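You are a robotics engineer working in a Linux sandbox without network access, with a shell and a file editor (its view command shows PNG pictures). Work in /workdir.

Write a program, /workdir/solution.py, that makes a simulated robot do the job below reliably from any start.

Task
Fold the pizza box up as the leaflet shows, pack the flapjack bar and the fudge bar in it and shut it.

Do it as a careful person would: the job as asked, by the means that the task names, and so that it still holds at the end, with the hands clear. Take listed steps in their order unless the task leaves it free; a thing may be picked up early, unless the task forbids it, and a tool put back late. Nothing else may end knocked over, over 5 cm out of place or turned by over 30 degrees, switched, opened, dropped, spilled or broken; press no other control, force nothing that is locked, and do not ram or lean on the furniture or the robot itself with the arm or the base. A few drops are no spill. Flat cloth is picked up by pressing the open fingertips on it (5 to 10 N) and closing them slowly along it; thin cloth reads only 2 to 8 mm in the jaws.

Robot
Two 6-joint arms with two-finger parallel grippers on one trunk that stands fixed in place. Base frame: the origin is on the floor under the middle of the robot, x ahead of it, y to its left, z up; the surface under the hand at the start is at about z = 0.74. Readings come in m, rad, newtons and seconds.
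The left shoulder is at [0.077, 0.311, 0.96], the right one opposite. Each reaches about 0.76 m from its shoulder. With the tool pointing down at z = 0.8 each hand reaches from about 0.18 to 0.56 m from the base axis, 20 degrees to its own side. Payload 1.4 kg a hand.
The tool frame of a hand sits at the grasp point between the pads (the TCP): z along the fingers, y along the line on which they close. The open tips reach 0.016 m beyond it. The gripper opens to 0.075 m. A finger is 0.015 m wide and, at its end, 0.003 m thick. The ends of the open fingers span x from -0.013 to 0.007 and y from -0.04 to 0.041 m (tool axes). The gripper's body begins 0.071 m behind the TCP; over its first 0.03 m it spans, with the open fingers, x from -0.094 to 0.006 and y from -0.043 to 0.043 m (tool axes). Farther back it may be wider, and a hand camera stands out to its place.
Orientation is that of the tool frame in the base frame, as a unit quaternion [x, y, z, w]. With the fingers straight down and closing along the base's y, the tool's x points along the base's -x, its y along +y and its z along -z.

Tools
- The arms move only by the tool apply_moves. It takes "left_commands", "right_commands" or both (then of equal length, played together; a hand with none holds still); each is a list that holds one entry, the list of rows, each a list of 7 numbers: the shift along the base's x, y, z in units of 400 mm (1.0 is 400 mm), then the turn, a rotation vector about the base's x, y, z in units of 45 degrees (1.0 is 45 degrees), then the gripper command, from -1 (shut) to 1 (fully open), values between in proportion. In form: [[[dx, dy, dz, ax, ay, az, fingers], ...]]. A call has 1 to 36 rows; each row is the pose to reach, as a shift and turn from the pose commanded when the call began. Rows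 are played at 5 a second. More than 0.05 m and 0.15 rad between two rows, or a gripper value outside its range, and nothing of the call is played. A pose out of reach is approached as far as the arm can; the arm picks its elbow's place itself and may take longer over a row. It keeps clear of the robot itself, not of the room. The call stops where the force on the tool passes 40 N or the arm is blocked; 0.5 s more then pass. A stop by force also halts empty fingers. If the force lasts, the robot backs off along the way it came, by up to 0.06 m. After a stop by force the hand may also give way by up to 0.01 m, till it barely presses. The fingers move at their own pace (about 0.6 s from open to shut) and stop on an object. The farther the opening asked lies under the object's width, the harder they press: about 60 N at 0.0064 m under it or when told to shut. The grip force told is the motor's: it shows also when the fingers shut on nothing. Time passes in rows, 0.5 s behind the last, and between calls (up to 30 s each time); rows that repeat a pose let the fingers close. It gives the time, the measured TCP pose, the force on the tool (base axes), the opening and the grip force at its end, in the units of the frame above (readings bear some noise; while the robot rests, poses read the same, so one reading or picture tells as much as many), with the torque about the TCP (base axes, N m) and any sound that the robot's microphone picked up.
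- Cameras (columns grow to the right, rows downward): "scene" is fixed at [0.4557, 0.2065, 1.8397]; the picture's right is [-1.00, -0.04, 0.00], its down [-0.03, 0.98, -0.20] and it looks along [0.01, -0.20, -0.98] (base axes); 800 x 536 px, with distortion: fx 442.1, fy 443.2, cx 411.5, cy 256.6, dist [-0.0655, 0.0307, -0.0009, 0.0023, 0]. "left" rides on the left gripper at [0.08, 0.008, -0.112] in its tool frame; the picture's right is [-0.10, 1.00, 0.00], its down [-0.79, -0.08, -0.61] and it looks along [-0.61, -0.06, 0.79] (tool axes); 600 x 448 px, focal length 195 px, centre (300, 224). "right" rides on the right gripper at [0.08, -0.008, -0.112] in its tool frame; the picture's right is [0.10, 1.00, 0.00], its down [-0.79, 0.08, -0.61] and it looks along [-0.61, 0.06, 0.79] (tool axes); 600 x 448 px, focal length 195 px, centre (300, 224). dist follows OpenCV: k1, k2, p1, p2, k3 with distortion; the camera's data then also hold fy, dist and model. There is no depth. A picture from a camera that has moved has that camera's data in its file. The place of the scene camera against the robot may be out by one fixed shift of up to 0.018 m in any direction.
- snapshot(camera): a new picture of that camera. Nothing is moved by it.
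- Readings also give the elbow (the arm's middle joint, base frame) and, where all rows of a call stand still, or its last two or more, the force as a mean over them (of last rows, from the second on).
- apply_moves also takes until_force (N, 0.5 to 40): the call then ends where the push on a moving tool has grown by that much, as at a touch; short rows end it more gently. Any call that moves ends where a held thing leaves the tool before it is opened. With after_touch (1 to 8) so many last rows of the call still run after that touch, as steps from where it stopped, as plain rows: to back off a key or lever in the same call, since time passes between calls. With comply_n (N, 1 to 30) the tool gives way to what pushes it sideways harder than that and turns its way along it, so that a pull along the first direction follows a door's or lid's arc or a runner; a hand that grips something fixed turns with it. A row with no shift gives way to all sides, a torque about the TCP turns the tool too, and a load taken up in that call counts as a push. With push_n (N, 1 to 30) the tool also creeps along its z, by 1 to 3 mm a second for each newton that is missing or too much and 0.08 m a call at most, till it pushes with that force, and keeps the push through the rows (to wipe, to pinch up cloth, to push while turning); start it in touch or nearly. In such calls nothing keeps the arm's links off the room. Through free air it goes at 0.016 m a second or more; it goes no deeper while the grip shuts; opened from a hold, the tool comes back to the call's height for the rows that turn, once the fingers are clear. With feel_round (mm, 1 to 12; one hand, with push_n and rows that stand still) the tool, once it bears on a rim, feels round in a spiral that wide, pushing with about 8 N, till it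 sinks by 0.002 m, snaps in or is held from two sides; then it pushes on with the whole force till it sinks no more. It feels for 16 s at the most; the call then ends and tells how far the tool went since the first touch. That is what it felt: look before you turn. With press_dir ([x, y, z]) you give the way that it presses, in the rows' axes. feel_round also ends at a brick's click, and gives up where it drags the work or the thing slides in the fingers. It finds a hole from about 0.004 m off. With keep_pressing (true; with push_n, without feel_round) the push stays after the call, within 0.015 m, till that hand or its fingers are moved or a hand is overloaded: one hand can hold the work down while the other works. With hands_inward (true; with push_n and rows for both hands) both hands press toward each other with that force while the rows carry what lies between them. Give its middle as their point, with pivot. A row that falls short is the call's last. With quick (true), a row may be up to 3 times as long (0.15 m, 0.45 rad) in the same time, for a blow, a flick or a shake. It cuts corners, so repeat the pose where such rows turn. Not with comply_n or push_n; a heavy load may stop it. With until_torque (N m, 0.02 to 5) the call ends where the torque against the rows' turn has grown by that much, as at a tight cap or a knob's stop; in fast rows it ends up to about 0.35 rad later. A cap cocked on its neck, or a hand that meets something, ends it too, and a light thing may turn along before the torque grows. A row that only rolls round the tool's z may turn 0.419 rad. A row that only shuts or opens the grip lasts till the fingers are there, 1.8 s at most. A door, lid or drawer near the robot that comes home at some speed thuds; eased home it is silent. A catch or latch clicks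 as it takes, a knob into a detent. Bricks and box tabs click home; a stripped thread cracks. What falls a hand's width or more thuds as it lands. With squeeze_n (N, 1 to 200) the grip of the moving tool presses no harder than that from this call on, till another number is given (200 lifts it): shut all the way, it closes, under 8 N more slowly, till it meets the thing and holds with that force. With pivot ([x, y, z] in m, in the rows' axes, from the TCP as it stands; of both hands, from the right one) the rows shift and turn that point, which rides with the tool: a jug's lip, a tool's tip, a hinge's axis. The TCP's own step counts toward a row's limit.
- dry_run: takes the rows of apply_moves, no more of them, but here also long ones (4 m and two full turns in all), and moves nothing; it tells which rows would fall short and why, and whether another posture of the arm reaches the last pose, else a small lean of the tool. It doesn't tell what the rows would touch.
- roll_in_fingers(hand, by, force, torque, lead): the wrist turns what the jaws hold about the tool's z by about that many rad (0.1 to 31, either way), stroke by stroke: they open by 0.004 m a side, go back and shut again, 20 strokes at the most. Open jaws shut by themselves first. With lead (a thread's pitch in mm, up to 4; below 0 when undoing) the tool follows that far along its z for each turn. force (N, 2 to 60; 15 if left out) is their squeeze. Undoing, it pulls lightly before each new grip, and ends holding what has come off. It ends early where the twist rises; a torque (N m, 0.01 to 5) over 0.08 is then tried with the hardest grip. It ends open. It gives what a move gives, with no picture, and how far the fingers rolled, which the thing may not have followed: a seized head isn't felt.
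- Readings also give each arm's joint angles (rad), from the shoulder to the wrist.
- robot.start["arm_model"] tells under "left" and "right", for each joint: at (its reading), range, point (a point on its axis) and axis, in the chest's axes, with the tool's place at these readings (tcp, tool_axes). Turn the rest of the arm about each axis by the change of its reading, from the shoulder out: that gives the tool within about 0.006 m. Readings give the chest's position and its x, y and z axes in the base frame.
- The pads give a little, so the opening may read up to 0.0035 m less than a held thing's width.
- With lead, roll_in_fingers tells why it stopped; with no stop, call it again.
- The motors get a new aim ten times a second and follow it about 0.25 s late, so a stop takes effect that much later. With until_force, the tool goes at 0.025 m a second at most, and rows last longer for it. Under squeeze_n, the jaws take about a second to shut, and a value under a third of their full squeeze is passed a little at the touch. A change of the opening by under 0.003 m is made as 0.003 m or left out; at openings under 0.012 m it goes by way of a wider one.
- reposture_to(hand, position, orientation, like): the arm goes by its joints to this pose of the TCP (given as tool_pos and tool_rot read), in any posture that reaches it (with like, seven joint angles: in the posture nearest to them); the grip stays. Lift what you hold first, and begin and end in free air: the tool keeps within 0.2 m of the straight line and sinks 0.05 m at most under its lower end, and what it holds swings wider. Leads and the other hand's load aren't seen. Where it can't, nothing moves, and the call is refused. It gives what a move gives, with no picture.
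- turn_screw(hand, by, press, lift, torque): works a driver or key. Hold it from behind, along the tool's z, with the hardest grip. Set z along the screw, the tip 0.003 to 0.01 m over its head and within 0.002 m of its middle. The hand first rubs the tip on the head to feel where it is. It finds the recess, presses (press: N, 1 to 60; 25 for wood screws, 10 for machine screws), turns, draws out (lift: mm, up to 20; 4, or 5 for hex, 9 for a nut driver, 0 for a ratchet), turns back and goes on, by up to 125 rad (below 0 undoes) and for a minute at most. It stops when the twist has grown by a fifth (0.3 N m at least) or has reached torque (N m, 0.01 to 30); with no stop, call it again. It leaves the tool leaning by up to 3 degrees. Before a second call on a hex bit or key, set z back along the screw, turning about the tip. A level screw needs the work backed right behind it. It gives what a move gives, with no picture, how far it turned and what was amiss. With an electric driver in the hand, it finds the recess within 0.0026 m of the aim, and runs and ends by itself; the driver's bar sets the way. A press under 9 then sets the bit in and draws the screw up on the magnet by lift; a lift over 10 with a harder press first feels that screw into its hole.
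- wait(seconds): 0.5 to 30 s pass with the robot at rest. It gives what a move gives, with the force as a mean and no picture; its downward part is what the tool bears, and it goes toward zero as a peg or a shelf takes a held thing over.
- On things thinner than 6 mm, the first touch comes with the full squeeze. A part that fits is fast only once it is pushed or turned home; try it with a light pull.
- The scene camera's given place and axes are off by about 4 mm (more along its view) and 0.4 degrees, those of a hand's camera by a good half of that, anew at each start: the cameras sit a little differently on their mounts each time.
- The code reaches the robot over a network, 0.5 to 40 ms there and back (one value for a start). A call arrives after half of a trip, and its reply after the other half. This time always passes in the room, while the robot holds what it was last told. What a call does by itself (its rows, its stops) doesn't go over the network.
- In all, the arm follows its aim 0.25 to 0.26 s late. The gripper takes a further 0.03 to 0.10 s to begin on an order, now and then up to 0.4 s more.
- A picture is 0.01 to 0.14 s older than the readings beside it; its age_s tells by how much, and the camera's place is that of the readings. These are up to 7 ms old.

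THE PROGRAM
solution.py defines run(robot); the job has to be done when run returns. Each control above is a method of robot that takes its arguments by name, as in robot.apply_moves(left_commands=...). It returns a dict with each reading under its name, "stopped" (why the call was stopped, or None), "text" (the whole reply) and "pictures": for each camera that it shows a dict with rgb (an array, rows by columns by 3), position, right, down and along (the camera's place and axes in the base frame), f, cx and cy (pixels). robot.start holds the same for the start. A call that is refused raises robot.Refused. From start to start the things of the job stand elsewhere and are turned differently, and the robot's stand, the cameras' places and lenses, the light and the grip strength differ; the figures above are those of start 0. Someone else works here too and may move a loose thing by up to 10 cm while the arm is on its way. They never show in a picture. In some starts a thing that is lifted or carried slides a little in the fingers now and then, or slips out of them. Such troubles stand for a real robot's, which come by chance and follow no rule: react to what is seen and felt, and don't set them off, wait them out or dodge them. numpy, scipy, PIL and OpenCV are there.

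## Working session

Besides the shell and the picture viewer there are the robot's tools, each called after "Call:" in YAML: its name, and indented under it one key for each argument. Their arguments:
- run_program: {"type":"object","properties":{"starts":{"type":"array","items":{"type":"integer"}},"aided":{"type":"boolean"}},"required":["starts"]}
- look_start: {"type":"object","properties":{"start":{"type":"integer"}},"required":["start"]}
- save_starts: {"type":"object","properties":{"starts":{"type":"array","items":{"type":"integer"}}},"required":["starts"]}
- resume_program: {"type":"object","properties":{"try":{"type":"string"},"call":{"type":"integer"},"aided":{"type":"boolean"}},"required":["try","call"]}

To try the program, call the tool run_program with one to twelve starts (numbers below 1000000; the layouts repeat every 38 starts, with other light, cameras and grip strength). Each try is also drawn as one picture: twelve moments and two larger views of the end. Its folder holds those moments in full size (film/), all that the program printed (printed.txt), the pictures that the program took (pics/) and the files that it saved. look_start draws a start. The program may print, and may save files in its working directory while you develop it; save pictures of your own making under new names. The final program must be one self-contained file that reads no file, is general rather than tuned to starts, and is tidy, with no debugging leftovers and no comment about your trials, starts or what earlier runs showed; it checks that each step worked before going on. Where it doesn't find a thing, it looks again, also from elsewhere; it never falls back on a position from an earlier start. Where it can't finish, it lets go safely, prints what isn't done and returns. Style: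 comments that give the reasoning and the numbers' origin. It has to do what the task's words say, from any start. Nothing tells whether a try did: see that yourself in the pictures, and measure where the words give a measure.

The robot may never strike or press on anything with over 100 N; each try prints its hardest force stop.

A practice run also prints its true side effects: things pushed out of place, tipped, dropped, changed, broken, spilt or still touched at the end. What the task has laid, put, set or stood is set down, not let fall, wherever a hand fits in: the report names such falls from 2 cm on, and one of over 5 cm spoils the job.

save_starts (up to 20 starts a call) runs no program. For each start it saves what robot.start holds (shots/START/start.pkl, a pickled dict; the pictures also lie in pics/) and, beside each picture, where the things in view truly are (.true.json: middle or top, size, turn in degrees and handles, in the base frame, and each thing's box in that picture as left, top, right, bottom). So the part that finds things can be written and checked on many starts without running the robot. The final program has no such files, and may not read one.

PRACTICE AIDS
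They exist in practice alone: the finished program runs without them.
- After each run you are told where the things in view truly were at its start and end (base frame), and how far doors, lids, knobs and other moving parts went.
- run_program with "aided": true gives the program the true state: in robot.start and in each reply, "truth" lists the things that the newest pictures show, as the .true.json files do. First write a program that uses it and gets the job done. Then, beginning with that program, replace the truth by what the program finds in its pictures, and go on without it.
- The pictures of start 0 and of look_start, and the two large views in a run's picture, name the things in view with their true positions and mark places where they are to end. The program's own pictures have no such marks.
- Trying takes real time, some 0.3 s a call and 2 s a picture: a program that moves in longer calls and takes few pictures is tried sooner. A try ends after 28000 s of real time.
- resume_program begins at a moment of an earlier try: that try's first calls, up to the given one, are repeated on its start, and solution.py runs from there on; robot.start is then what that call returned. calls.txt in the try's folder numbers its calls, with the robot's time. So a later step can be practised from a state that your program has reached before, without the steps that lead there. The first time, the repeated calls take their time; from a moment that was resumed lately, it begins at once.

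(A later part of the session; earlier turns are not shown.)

```bash
cd /workdir; ls; wc -l src/*.py dev/*.py; cat src/a_base.py src/b_box.py
```

```text
dev
pics
runs
shots
solution.py
src
start0
view
  126 src/a_base.py
   62 src/b_box.py
  127 src/c_see.py
  130 src/c_tour.py
   70 src/d_est.py
   60 src/d_room.py
  125 src/e_move.py
  180 src/f_fold.py
   96 dev/dbg.py
   13 dev/e.py
  153 dev/fit.py
   20 dev/geo.py
    6 dev/leaf.py
   96 dev/lib.py
   69 dev/model.py
   19 dev/mont.py
   10 dev/off.py
   15 dev/t1.py
    6 dev/t10.py
   44 dev/t2.py
   22 dev/t3.py
   15 dev/t4.py
   16 dev/t5.py
   13 dev/t6.py
   13 dev/t7.py
   20 dev/t8.py
   17 dev/t9.py
   11 dev/tile.py
   48 dev/tmpl.py
   15 dev/top.py
 1617 total
import re

import numpy as np
import cv2
from scipy.spatial.transform import Rotation

X, Y, Z = np.eye(3)
TABLE = 740.0


def turn(vec):
    """Rotation matrix of a rotation vector in radians."""
    a = np.linalg.norm(vec)
    if a < 1e-12:
        return np.eye(3)
    x, y, z = np.asarray(vec) / a
    K = np.array([[0, -z, y], [z, 0, -x], [-y, x, 0]])
    return np.eye(3) + np.sin(a) * K + (1 - np.cos(a)) * K @ K


def rot(axis, degrees):
    return turn(np.asarray(axis, float) * np.radians(degrees))


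def rotvec(R):
    return Rotation.from_matrix(R).as_rotvec()


def unit(v):
    return np.asarray(v, float) / (np.linalg.norm(v) + 1e-12)


def cross(a, b):
    return np.array([a[1] * b[2] - a[2] * b[1], a[2] * b[0] - a[0] * b[2], a[0] * b[1] - a[1] * b[0]])


def heading(degrees):
    return np.array([np.cos(np.radians(degrees)), np.sin(np.radians(degrees)), 0.0])


def azimuth(v):
    return np.degrees(np.arctan2(v[1], v[0]))


def wrap(degrees):
    return (degrees + 180) % 360 - 180


def ramp(x, a, b):
    t = np.clip((x - a) / (b - a), 0, 1)
    return t * t * (3 - 2 * t)


# ---------------------------------------------------------------- the arms
# Link lengths and joint ranges are those of robot.start["arm_model"].
HANDS = ('left', 'right')
SIDE = {'left': 1, 'right': -1}
UPPER, FORE, FORE_BEND, WRIST = 264.0, 252.3, 0.2401, 73.7
TOOL = np.array([44.0, 0.0, 166.6])
Q_LOW = np.array([-2.58, -1.536, 0.40, -1.536, 0.035, -2.059])
Q_HIGH = np.array([2.58, 2.059, 3.054, 1.536, 3.107, 2.059])
TIP = np.array([4.0, 0.0, 16.0])
OPEN = 75.0


def shoulder(hand):
    return np.array([60.0, 300.0 * SIDE[hand], 960.0])


def forward(hand, q):
    """TCP, tool axes, and a point on and the axis of each joint."""
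    s = -SIDE[hand]
    out = np.array([np.cos(s * q[0]), np.sin(s * q[0]), 0.0])
    side = np.array([-out[1], out[0], 0.0])

    def link(a):
        return np.sin(a) * out + np.cos(a) * Z

    p0 = shoulder(hand)
    p1 = p0 + 20 * out
    p2 = p1 + UPPER * link(q[1])
    p3 = p2 + FORE * link(q[1] + q[2] - FORE_BEND)
    a = q[1] + q[2] + q[3]
    p4 = p3 + WRIST * link(a)
    x0 = link(a + np.pi / 2)
    b, c = s * (q[4] - np.pi / 2), s * q[5]
    z = np.cos(b) * link(a) - np.sin(b) * side
    y0 = np.cos(b) * side + np.sin(b) * link(a)
    R = np.array([np.cos(c) * x0 + np.sin(c) * y0, np.cos(c) * y0 - np.sin(c) * x0, z]).T
    return p4 + R @ TOOL, R, np.array([p0, p1, p2, p3, p4, p4]), np.array([s * Z, side, side, side, s * x0, s * z])


def inverse(hand, p, R):
    """Joint angles for a TCP pose, elbow up; out of reach, the elbow comes out straight."""
    s = -SIDE[hand]
    w = p - R @ TOOL - shoulder(hand)
    az = np.arctan2(w[1], w[0])
    out = np.array([np.cos(az), np.sin(az), 0.0])
    z = R[:, 2]
    b = np.arcsin(np.clip(z[1] * out[0] - z[0] * out[1], -1, 1))
    a = np.arctan2(z @ out, z[2]) % (2 * np.pi)
    r, h = np.hypot(w[0], w[1]) - 20 - WRIST * np.sin(a), w[2] - WRIST * np.cos(a)
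    e = np.arccos(np.clip((r * r + h * h - UPPER ** 2 - FORE ** 2) / (2 * UPPER * FORE), -1, 1))
    q1 = np.arctan2(r, h) - np.arctan2(FORE * np.sin(e), UPPER + FORE * np.cos(e))
    x0 = np.cos(a) * out - np.sin(a) * Z
    c = np.arctan2(R[:, 0] @ cross(z, x0), R[:, 0] @ x0)
    return np.array([s * az, q1, e + FORE_BEND, a - q1 - e - FORE_BEND, np.pi / 2 - s * b, s * c])


def joint_margin(q):
    return float(np.minimum(q - Q_LOW, Q_HIGH - q).min())


def weight_torque(points, axes, R):
    """Torque (N m) of the links' weight on joints 2 to 5, from rough link masses."""
    torque = np.zeros(6)
    for kg, at, n in ((1.3, (points[1] + points[2]) / 2, 2), (1.0, (points[2] + points[3]) / 2, 3),
                      (0.45, points[4], 4), (0.9, points[4] + 70 * R[:, 2], 5)):
        d = at - points[:n]
        torque[:n] -= 9.81e-3 * kg * (axes[:n, 0] * d[:, 1] - axes[:n, 1] * d[:, 0])
    return torque[1:5]


def pointing(az, tilt=0.0, roll=0.0):
    """Tool axes: fingers leaning `tilt` degrees from straight down toward azimuth `az`, then rolled."""
    return rot(Z, az) @ rot(Y, -tilt) @ np.diag([-1.0, 1.0, -1.0]) @ rot(Z, -roll)
THICK=2.6
def mirror(poly): return [(u,-v) for u,v in poly][::-1]
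def sym(half): return half+mirror(half)
_side=[(88.2,86.6),(88.2,139.6),(-88.2,139.6),(-88.2,86.6)]
_ear=[(88.2,89.5),(148.2,89.5),(148.2,127),(129.5,137),(88.2,137)]
_bear=[(-u,v) for u,v in _ear][::-1]
_wing=[(-150,82),(-153,93),(-163,105),(-180,119),(-199,127.3),(-294,127.3),(-309,82)]
# name: parent, point on hinge, direction away from parent, outline
PANELS={
 'base':(None,(0,0),(1,0),sym([(91.6,86.6),(-91.6,86.6)])),
 'front':('base',(91.6,0),(1,0),sym([(144.6,87),(91.6,87)])),
 'top':('front',(144.6,0),(1,0),sym([(151.5,83.5),(144.6,83.5)])),
 'inner':('top',(151.5,0),(1,0),sym([(203.8,81),(151.5,83.5)])),
 'back':('base',(-91.6,0),(-1,0),sym([(-91.6,87),(-144.6,87)])),
 'lid':('back',(-144.6,0),(-1,0),sym([(-144.6,82),(-317.6,82)])),
 'flap':('lid',(-317.6,0),(-1,0),sym([(-317.6,77),(-362.5,64.5)])),
}
for _n,_f,_s in(('+',list,1),('-',mirror,-1)):
    PANELS['side'+_n]=('base',(0,86.6*_s),(0,_s),_f(_side))
    PANELS['fear'+_n]=('side'+_n,(88.2,0),(1,0),_f(_ear))
    PANELS['bear'+_n]=('side'+_n,(-88.2,0),(-1,0),_f(_bear))
    PANELS['wing'+_n]=('lid',(0,82*_s),(0,_s),_f(_wing))
NAMES=list(PANELS); HINGES=NAMES[1:]
TRUE={'front':'front wall','top':'wall top','inner':'inner wall','back':'back wall','lid':'lid','flap':'lid flap','side+':'right side','side-':'left side','fear+':'right front ear','fear-':'left front ear','bear+':'right back ear','bear-':'left back ear','wing+':'right lid wing','wing-':'left lid wing'}
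def frames(ang):
    "pose of each panel in box frame (mm); flat coordinates have z=0 in the card's middle"
    F={'base':(np.eye(3),np.array([0,0,THICK/2]))}
    for n in HINGES:
        par,p,d,_=PANELS[n]; a=np.radians(ang.get(n,0)); c,s=np.cos(a),np.sin(a)
        d=np.array([*d,0.]); z=np.array([0,0,1.]); p=np.array([*p,0.])
        R=np.eye(3)+(c-1)*(np.outer(d,d)+np.outer(z,z))+s*(np.outer(z,d)-np.outer(d,z))
        Rp,tp=F[par]; F[n]=(Rp@R,tp+Rp@(p-R@p))
    return F
def _samples(step=5.):
    out=[]
    for i,n in enumerate(NAMES):
        P=np.array(PANELS[n][3],float)
        for a,b in zip(P,np.roll(P,-1,0)):
            L=np.linalg.norm(b-a); t=(b-a)/L; k=max(1,int(L/step))
            for s in (np.arange(k)+0.5)/k: out.append([i,*(a+(b-a)*s),t[0],t[1]])
    return np.array(out)
SAMP=_samples()
POLY=[np.array(PANELS[n][3],float) for n in NAMES]
def cam_of(pic):
    return np.array(pic['position'],float),_ortho(np.c_[pic['right'],pic['down'],pic['along']])
def _ortho(R):
    U,_,V=np.linalg.svd(R); return U@V
def pix(pic,d):
    z=np.maximum(d[...,2],1e-6); x=d[...,0]/z; y=d[...,1]/z
    if 'dist' in pic:
        k1,k2,p1,p2,k3=pic['dist']; r2=np.minimum(x*x+y*y,2); k=1+k1*r2+k2*r2*r2+k3*r2**3
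        x,y=x*k+2*p1*x*y+p2*(r2+2*x*x),y*k+p1*(r2+2*y*y)+2*p2*x*y
    return np.stack([pic['f']*x+pic['cx']-0.5,pic.get('fy',pic['f'])*y+pic['cy']-0.5],-1)
def hits(F,o,D):
    "ray parameter at which rays o+t*D meet each panel (inf: miss)"
    out=np.full((len(NAMES),len(D)),np.inf)
    for i,n in enumerate(NAMES):
        R,t=F[n]; ol=(o-t)@R; Dl=D@R; s=-ol[2]/np.where(abs(Dl[:,2])<1e-9,1e-9,Dl[:,2])
        q=ol[:2]+s[:,None]*Dl[:,:2]; P=POLY[i]; E=np.roll(P,-1,0)-P
        ins=((q[:,None,1]-P[:,1])*E[:,0]-(q[:,None,0]-P[:,0])*E[:,1]>=0).all(1)&(s>0)
        out[i,ins]=s[ins]
    return out
```

```bash
cd /workdir; cat src/d_est.py src/d_room.py
```

```text
ARM={'left':NB,'right':NB+28}; SCENE=NB+56
HUE={}
def arm_pose(h,q,e):
    p0,R0,pts,ax=forward(h,q); qq=q+e[:6]; qq[1:5]+=e[18:22]*weight_torque(pts,ax,R0)
    p,R,_,_=forward(h,qq); Rb=turn(e[15:18])
    return Rb@(p-pts[0])+pts[0]+e[12:15]+e[22:25]-p0,turn(e[25:28])@Rb@R@R0.T
LOCAL=np.array([0.9]*3+[0.004]*3)
class Belief:
    def __init__(s,start):
        arm=np.r_[[0.004,0.008,0.008,0.05,0.04,0.04],[2]*3,[0.005]*3,[25,25,6],[0.008,0.012,0.003],[0.002,0.002,0.007,0.009],LOCAL]
        s.x=np.zeros(SCENE+6); s.x[2]=TABLE
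        s.P=np.diag(np.r_[[30,30,0.2,0.001,0.001,0.1],[0.002]*len(HINGES),arm,arm,[10,10,10,0.007,0.007,0.007]]**2)
        s.hue={c:25. for c in('left','right','scene')}
        for h in HANDS:
            o=ARM[h]; s.x[o+18:o+22]=[0.002,0.001,0.013,0.02]; s.x[o+16]=-0.012; s.x[o+1]=-0.008
            q=np.delete(start[h+'_joint angles'],2)
            s.update(lambda x:arm_pose(h,q,x[o:o+28])[0],range(o,o+28),np.zeros(3),[4,4,4])
    def jac(s,f,cols):
        y=f(s.x); H=np.zeros((len(y),len(s.x)))
        for i in cols:
            x=s.x.copy(); x[i]+=1e-4; H[:,i]=(f(x)-y)/1e-4
        return y,H
    def update(s,f,cols,value,sd):
        y,H=s.jac(f,cols); S=H@s.P@H.T+np.diag(np.square(sd)); K=s.P@H.T@np.linalg.inv(S)
        s.x=s.x+K@(value-y); s.P=s.P-K@S@K.T
    def box(s): return box_from(s.x)
    def loosen(s,place=0,yaw=0,tilt=0,**creases):
        for i,v in((0,place),(1,place),(5,np.radians(yaw)),(2,tilt*2),(3,np.radians(tilt)),(4,np.radians(tilt))): s.P[i,i]+=v*v
    def put(s,i,value,sd): s.x[i]=value; s.P[i,:]=0; s.P[:,i]=0; s.P[i,i]=sd*sd
    def expect(s,name,deg,sd): s.put(6+HINGES.index(name),np.radians(deg),np.radians(sd))
    def moved(s,h,amount):
        i=np.arange(ARM[h]+22,ARM[h]+28); k=np.exp(-amount)
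        s.x[i]*=k; s.P[i,:]*=k; s.P[:,i]*=k; s.P[i,i]+=(1-k*k)*LOCAL**2
    def true(s,h,p,R,x=None):
        x=s.x if x is None else x
        dp,dR=arm_pose(h,inverse(h,p,R),x[ARM[h]:ARM[h]+28]); return p+dp,dR@R
    def joints(s,h,p,R):
        q=inverse(h,p,R)
        for _ in range(3):
            dp,dR=arm_pose(h,q,s.x[ARM[h]:ARM[h]+28]); q=inverse(h,p-dp,dR.T@R)
        return q
    def camera(s,name,pic,tool,x):
        p,R=cam_of(pic); p=p*1000
        if name=='scene': return p+x[SCENE:SCENE+3],turn(x[SCENE+3:])@R
        tp,tR=s.true(name,*tool,x); o=ARM[name]; M=tR@turn(x[o+9:o+12])@tool[1].T
        return tp+tR@x[o+6:o+9]+M@(p-tool[0]),M@R
    def view(s,name,pic,tool):
        vw=View(pic,s.hue[name]); vw.name,vw.tool=name,tool; vw.p,vw.R=s.camera(name,pic,tool,s.x); return vw
    def see(s,vw,ranges=(20,14,9,6,4,3),least=0.45,tries=5):
        name=vw.name; p0,R0=s.camera(name,vw.pic,vw.tool,s.x); pivot=p0 if name=='scene' else s.true(name,*vw.tool)[0]
        def f(x):
            p,R=s.camera(name,vw.pic,vw.tool,x); D=R@R0.T
            return np.r_[x[:NB],p+D@(pivot-p0)-pivot,(D[2,1]-D[1,2])/2,(D[0,2]-D[2,0])/2,(D[1,0]-D[0,1])/2]
        y0,H=s.jac(f,range(SCENE,SCENE+6) if name=='scene' else range(ARM[name],ARM[name]+28)); H[:NB,:NB]=np.eye(NB)
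        C=H@s.P@H.T+np.diag(np.r_[np.zeros(NB),[0.2]*3,[0.0007]*3]**2)+np.eye(NB+6)*1e-12
        y,Cp=fit(vw,y0,C,p0,R0,pivot,ranges)
        if vw.share<0.7:
            best=(vw.score,y); L=np.linalg.cholesky(C); dice=np.random.default_rng(0)
            for _ in range(tries):
                y,_=fit(vw,y0,C,p0,R0,pivot,ranges,y0+L@dice.normal(size=len(y0)))
                if vw.score>best[0]: best=(vw.score,y)
                if vw.share>0.7: break
            y,Cp=fit(vw,y0,C,p0,R0,pivot,ranges[-2:],best[1])
        if vw.count<20 or vw.share<least: return False
        K=s.P@H.T@np.linalg.inv(C); s.x=s.x+K@(y-y0); P=s.P-K@(C-Cp)@K.T; s.P=(P+P.T)/2
        return True
    def touched(s,h,tool,point,z):
        def f(x):
            p,R=s.true(h,*tool,x); return (p+R@point)[2:]
        s.update(f,range(ARM[h],ARM[h]+28),np.array([z]),[0.7])
# ---------------------------------------------------------------- what the arms must keep clear of
def _hand_balls():
    balls=[]
    for z,x0,x1,r in((14,-4,3,2),(7,-7,2,2.7),(-1,-11,1,3.7),(-10,-18,0,5),(-20,-27,-1,6),(-31,-44,-2,7.5),(-43,-72,-4,9),(-57,-84,-6,12)):
        for x in np.linspace(x0,x1,int((x1-x0)/(1.5*r+3))+2): balls+=[(x,s*r,z,r,s) for s in(1,-1)]
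    balls+=[(x,y,-74,15,0) for x in(-80,-57,-33,-10) for y in(-28,0,28)]
    balls+=[(-44,0,z,31,0) for z in(-100,-130)]+[(x,0,-124,8,0) for x in(0,18,36,54)]+[(80,0,-118,27,0)]
    return np.array(balls,float)
BALLS=_hand_balls()
LINK_R=np.r_[[45]*4,[42]*5,[42,40,40]]
RADII=np.r_[BALLS[:,3],LINK_R]
FINGER=np.r_[BALLS[:,4],LINK_R*0]
DEPTH=np.r_[16-BALLS[:,2],LINK_R*0+300]
BIG=(RADII>=8)|(DEPTH<3)
CHEST=np.array([162.,390.,800.,858.])
def arm_balls(h,q,w):
    p,R,pts,_=forward(h,q); c=BALLS[:,:3].copy(); c[:,1]+=BALLS[:,4]*w/2
    t=np.array([0.25,0.5,0.75,1])[:,None]; s=np.array([0.2,0.4,0.6,0.8,0.9])[:,None]; e=np.array([0,0.5,1])[:,None]
    return np.vstack([p+c@R.T,pts[1]+(pts[2]-pts[1])*t,pts[2]+(pts[3]-pts[2])*s,pts[3]+(pts[4]-pts[3])*e])
def apart(a,b):
    return float((np.linalg.norm(a[BIG][:,None]-b[BIG][None],axis=2)-RADII[BIG][:,None]-RADII[BIG]).min())
def outside(*beyond):
    """Distance to a solid, from the distances beyond its faces; negative within."""
    e=np.array(beyond); return np.sqrt((np.maximum(e,0)**2).sum(0))+np.minimum(e.max(0),0)
def _edges():
    out=np.zeros((len(POLY),8,3)); out[:,:,2]=-1e3
    for i,P in enumerate(POLY):
        E=np.roll(P,-1,0)-P; n=np.c_[E[:,1],-E[:,0]]/np.linalg.norm(E,axis=1)[:,None]; out[i,:len(P)]=np.c_[n,-(n*P).sum(1)]
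    return out
EDGES=_edges()
class Card:
    """The box in one state, ready for distance checks."""
    def __init__(s,state):
        F=state.frames(); s.R=np.array([F[n][0] for n in NAMES]); s.t=np.array([F[n][1] for n in NAMES])
    def gaps(s,P):
        L=(P[None]-s.t[:,None])@s.R
        out=np.maximum((L[...,:2]@EDGES[:,:,:2].transpose(0,2,1)+EDGES[:,None,:,2]).max(2),0)
        return np.hypot(out,L[...,2])-THICK/2
class Room:
    def __init__(s,edge,leaflet,bars):
        s.edge,s.leaflet,s.bars=edge,leaflet,bars
    def on_table(s,P): return P@heading(s.edge[0])-s.edge[1]
    def off_leaflet(s,P):
        L=(P-[*s.leaflet[:2],TABLE])@rot(Z,s.leaflet[2]); n=unit([-SHEET[2],0,SHEET[1]])
        return outside(np.maximum(L@n,np.maximum(-L[...,0],L[...,0]-200)),abs(L[...,1])-SHEET[0]/2,L[...,2]-SHEET[2])
    def off_bars(s,P,but=None):
        gap=np.full(P.shape[:-1],1e3)
        for n,(x,y,yaw) in s.bars.items():
            if n!=but: L=(P-[x,y,TABLE])@rot(Z,yaw); gap=np.minimum(gap,outside(abs(L[...,0])-BAR[0]/2,abs(L[...,1])-BAR[1]/2,L[...,2]-BAR[2]-THICK))
        return gap
    @staticmethod
    def off_chest(P): return outside(P[...,0]-CHEST[0],abs(P[...,1])-CHEST[1],np.maximum(CHEST[2]-P[...,2],P[...,2]-CHEST[3]))
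    def spare(s,P,card,touch=None,other=None,bar=None):
        """The least clearance (mm) beyond what errors of pose may use up. With `touch`, the fingers may meet the table and those panels."""
        body=FINGER==0; gaps=card.gaps(P)-RADII-np.where(body,8,3); table=P[:,2]-TABLE-RADII-np.where(body,10,0)
        if touch is not None:
            gaps[np.ix_([NAMES.index(n) for n in touch],~body)]=1e3; table[DEPTH<25]=1e3
        s.why={'card':gaps.min(),'table':table.min(),'chest':(s.off_chest(P)-RADII).min()-14,'leaflet':(s.off_leaflet(P)-RADII).min()-20,
               'bar':(s.off_bars(P,bar)-RADII).min()-6,'arm':1e3 if other is None else apart(P,other)-18}
        return float(min(s.why.values()))
```

```bash
cd /workdir; cat src/e_move.py
```

```text
FRICTION=np.radians([0.27,0.8,0.5,0.4,0.47,0.45])
STIFF=np.array([80,80,80,40,10,10.])
OTHER={'left':'right','right':'left'}
class Stuck(Exception): pass
class Pt:
    """A way point: tool point `at` is at p; R tool axes; w opening; f force the tool is to put on things; grip: opening asked for"""
    def __init__(s,p,R,w,at=TIP,f=(0,0,0),grip=None):
        s.R=R; s.w=w; s.at=np.array(at,float); s.f=np.array(f,float); s.tcp=np.array(p,float)-R@s.at; s.grip=w if grip is None else grip
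    def point(s,at=None): return s.tcp+s.R@(s.at if at is None else at)
    def but(s,shift=(0,0,0),w=None,f=None,grip=None):
        return Pt(s.point()+shift,s.R,s.w if w is None else w,s.at,s.f if f is None else f,grip if grip is not None or w is not None else s.grip)
def finger(sign,w): return TIP+[0,sign*w/2,0]
def between(a,b,step,spin=6.):
    pa,pb=a.point(b.at),b.point(); d=rotvec(b.R@a.R.T)
    n=max(1,int(np.ceil(max(np.linalg.norm(pb-pa)/step,np.linalg.norm(b.tcp-a.tcp)/36,np.degrees(np.linalg.norm(d))/spin,np.linalg.norm(b.f-a.f)/6,abs(b.w-a.w)/max(step*1.5,6))-1e-6)))
    return [Pt(pa+(pb-pa)*t,turn(d*t)@a.R,a.w+(b.w-a.w)*t,b.at,a.f+(b.f-a.f)*t,a.grip+(b.grip-a.grip)*t) for t in np.arange(1,n+1)/n]
def pose_of(h,q,w): return Pt(*forward(h,q)[:2],w,np.zeros(3))
def rest_pose(h): return Pt(shoulder(h)+heading(20*SIDE[h])*215+Z*15,pointing(20*SIDE[h]),OPEN)
def ease(q):
    """Room left in the joints, in mm of the same worth as clearance: the wrist sags by some degrees, and a straight elbow is weak."""
    return 150*float(min((np.minimum(q-Q_LOW,Q_HIGH-q)-[0.05,0.05,0.3,0.1,0.15,0.1]).min(),1))
class Body:
    def __init__(s,robot):
        s.robot=robot; s.last=robot.start; s.est=Belief(robot.start); s.room=None
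        s.cmd={h:s.read(h) for h in HANDS}; s.aim={h:s.here(h) for h in HANDS}
        s.lead={h:np.zeros(6) for h in HANDS}; s.bias={h:np.zeros(6) for h in HANDS}; s.fric={h:FRICTION.copy() for h in HANDS}
        s.q={h:inverse(h,*s.read(h)) for h in HANDS}; s.lost=set(); s.holding={}
    def read(s,h): return np.array(s.last[h+'_tool_pos'])*1000,Rotation.from_quat(s.last[h+'_tool_rot']).as_matrix()
    def width(s,h): return s.last[h+'_width']*1000
    def here(s,h):
        p,R=s.est.true(h,*s.read(h)); return Pt(p,R,min(s.width(h),OPEN),np.zeros(3))
    def balls(s,h,pt=None):
        pt=pt or s.aim[h]; return arm_balls(h,inverse(h,pt.tcp,pt.R),pt.w)
    def spare(s,h,pt,card,touch=None,other=None,bar=None):
        q=inverse(h,pt.tcp,pt.R); room=ease(q)
        if room<-15: return room-max(0,np.linalg.norm(forward(h,q)[0]-pt.tcp))
        return min(room,s.room.spare(arm_balls(h,q,pt.w),card,touch,other,bar))
    def path(s,h,pts,step=30.,spin=6.):
        out=[s.aim[h]]
        for p in pts: out+=between(out[-1],p,step,spin)
        return out[1:]
    def row(s,h,pt):
        q=s.est.joints(h,pt.tcp,pt.R); s.lead[h]=np.clip(s.lead[h]+(q-s.q[h])/0.003,-1,1); s.q[h]=q
        p,R,pts,ax=forward(h,q); tau=np.cross(ax,p+R@pt.at-pts)@pt.f/1000
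        p,R,_,_=forward(h,np.clip(q+s.fric[h]*s.lead[h]+s.bias[h]+tau/STIFF,Q_LOW+0.02,Q_HIGH-0.02))
        return p,R,pt
    def play(s,paths,free=False,again=0,carry_on=False,**kw):
        rows={h:[s.row(h,p) for p in v] for h,v in paths.items()}; n=max(len(v) for v in rows.values())
        rows={h:v+v[-1:]*(n-len(v)) for h,v in rows.items()}
        i=0
        while i<n:
            out=[]; index=[]; prev={h:s.cmd[h] for h in rows}
            while i<n:
                d={h:(rows[h][i][0]-prev[h][0],rotvec(rows[h][i][1]@prev[h][1].T)) for h in rows}
                k=int(max(max(np.linalg.norm(a)/48,np.linalg.norm(b)/0.144) for a,b in d.values()))+1
                if out and (len(out)+k>36 or any(np.trace(rows[h][i][1]@s.cmd[h][1].T)<-0.7 for h in rows)): break
                for t in np.arange(1,k+1)/k: out.append({h:(prev[h][0]+d[h][0]*t,turn(d[h][1]*t)@prev[h][1],rows[h][i][2]) for h in rows})
                prev={h:rows[h][i][:2] for h in rows}; index+=[i]*k; i+=1
            args={h+'_commands':[[[*((r[h][0]-s.cmd[h][0])/400).tolist(),*(rotvec(r[h][1]@s.cmd[h][1].T)/(np.pi/4)).tolist(),float(np.clip(2*r[h][2].grip/OPEN-1,-1,1))] for r in out]] for h in rows}
            was={h:s.read(h) for h in rows}
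            s.last=s.robot.apply_moves(**args,**kw); s.note()
            for h in rows:
                s.cmd[h]=out[-1][h][:2]; s.aim[h]=out[-1][h][2]; p,R=s.read(h)
                s.est.moved(h,np.linalg.norm(p-was[h][0])/120+np.linalg.norm(rotvec(R@was[h][1].T))/0.7+0.03)
            if s.last['stopped']:
                for h in rows:
                    s.cmd[h]=s.read(h); grip=s.aim[h].grip; s.aim[h]=s.here(h); s.aim[h].grip=grip; s.q[h]=inverse(h,*s.read(h)); s.lead[h]*=0
                at=re.search(r'row (\d+)',s.last['stopped'])
                if not(again and at and ('limit' in s.last['stopped'] or carry_on and 'left the tool' in s.last['stopped'])): return False
                again-=1; i=index[min(int(at.group(1)),len(index))-1]
        if free:
            for h in rows:
                if np.linalg.norm(s.read(h)[0]-forward(h,s.q[h])[0])>25: s.lost.add(h); continue
                e=np.clip(s.q[h]-inverse(h,*s.read(h)),-0.02,0.02); e[1:4]*=ramp(s.q[h][2],0.6,1.0)
                s.bias[h]+=0.25*e; s.fric[h]=np.clip(s.fric[h]+0.2*e*s.lead[h],0.4*FRICTION,2*FRICTION)
        return True
    def note(s): pass
    def wait(s,seconds): s.last=s.robot.wait(seconds=seconds); s.note()
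    def go(s,h,*pts,step=30.,spin=6.,**kw): return s.play({h:s.path(h,pts,step,spin)},**kw)
    def resync(s,h):
        """After a stop the robot's commanded pose is unknown; a move by the joints sets it anew."""
        p,R,_=s.row(h,s.aim[h])
        try: s.last=s.robot.reposture_to(hand=h,position=(p/1000).tolist(),orientation=Rotation.from_matrix(R).as_quat().tolist(),like=list(s.last[h+'_joint angles']))
        except s.robot.Refused: return
        s.cmd[h]=(p,R); s.lost.discard(h); s.note()
    def route(s,h,goal):
        """Poses that lead by the joints from the present pose to the goal, directly or over higher ones, and their clearance."""
        start=s.aim[h]; card=Card(s.est.box()); other=s.balls(OTHER[h]); ik=lambda p:inverse(h,p.tcp,p.R)
        a,z=ik(start),ik(goal); home=ik(rest_pose(h))
        def raised(q,by): return q+np.array([0,-0.3,0.05,0.05,0,0])*by
        def tucked(q): return np.r_[q[0],home[1:5],q[5]]
        vias=[[],[raised((a+z)/2,0.5)]]+[[raised(a,k),raised(z,k)] for k in(0.35,0.8,1.4)]+[[raised(a,k),tucked(a),tucked(z),raised(z,k)] for k in(0,0.4,0.9)]+[[raised(a,k),home,raised(z,k)] for k in(0,0.4,0.9)]
        best=(-np.inf,None); ends=[s.spare(h,p,card,None,other) for p in(start,goal)]
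        for via in vias:
            qs=[a]
            for q in via+[z]:
                n=int(max(abs(q-qs[-1])/[0.07,0.07,0.09,0.12,0.12,0.135]))+1; qs+=list(np.linspace(qs[-1],q,n+1)[1:])
            k=np.arange(len(qs)); ws=start.w+(goal.w-start.w)*np.minimum(k/min(k[-1],5),1)
            need=np.minimum(14,np.minimum(ends[0]-2+3*k,ends[1]-2+3*k[::-1]))
            lack=min(min(s.room.spare(arm_balls(h,q,w),card,None,other)-m,300*joint_margin(q)) for q,w,m in zip(qs,ws,need))
            if lack>best[0]: best=(lack,[pose_of(h,q,w) for q,w in zip(qs[1:-1],ws[1:-1])]+[goal])
            if lack>=0: break
        return best
    def travel(s,h,goal):
        lack,pts=s.route(h,goal)
        if lack<-14 and np.linalg.norm(s.aim[OTHER[h]].tcp-rest_pose(OTHER[h]).tcp)>5 and not s.aim[OTHER[h]].f.any():
            s.play({OTHER[h]:s.route(OTHER[h],rest_pose(OTHER[h]))[1]}); lack,pts=s.route(h,goal)
        if lack<-14: raise Stuck('no clear way for the %s arm'%h)
        ok=s.play({h:pts},free=True,squeeze_n=200)
        if h in s.lost: s.resync(h)
        return ok
    def look(s,name):
        r=s.robot.snapshot(camera=name); s.shot=r
        return s.est.view(name,r['pictures'][name],None if name=='scene' else s.read(name))
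def search(score,*ranges,draws=150,seed=0):
    """The best arguments for score(): random draws from the ranges (lists are choices), then smaller and smaller steps from the best."""
    dice=np.random.default_rng(seed)
    def draw(near=None,size=1):
        return [(r[dice.integers(len(r))] if near is None else near[i]) if isinstance(r,list) else dice.uniform(*r) if near is None
                else float(np.clip(near[i]+dice.normal()*size*(r[1]-r[0]),*r)) for i,r in enumerate(ranges)]
    found=sorted(((score(*x),x) for x in(draw() for _ in range(draws))),key=lambda f:-f[0])[:3]
    for k in range(draws):
        i=k%3 if k<draws//2 else int(np.argmax([f[0] for f in found])); x=draw(found[i][1],0.15*(1-k/draws)+0.015); v=score(*x)
        if v>found[i][0]: found[i]=(v,x)
    return max(found,key=lambda f:f[0])
```

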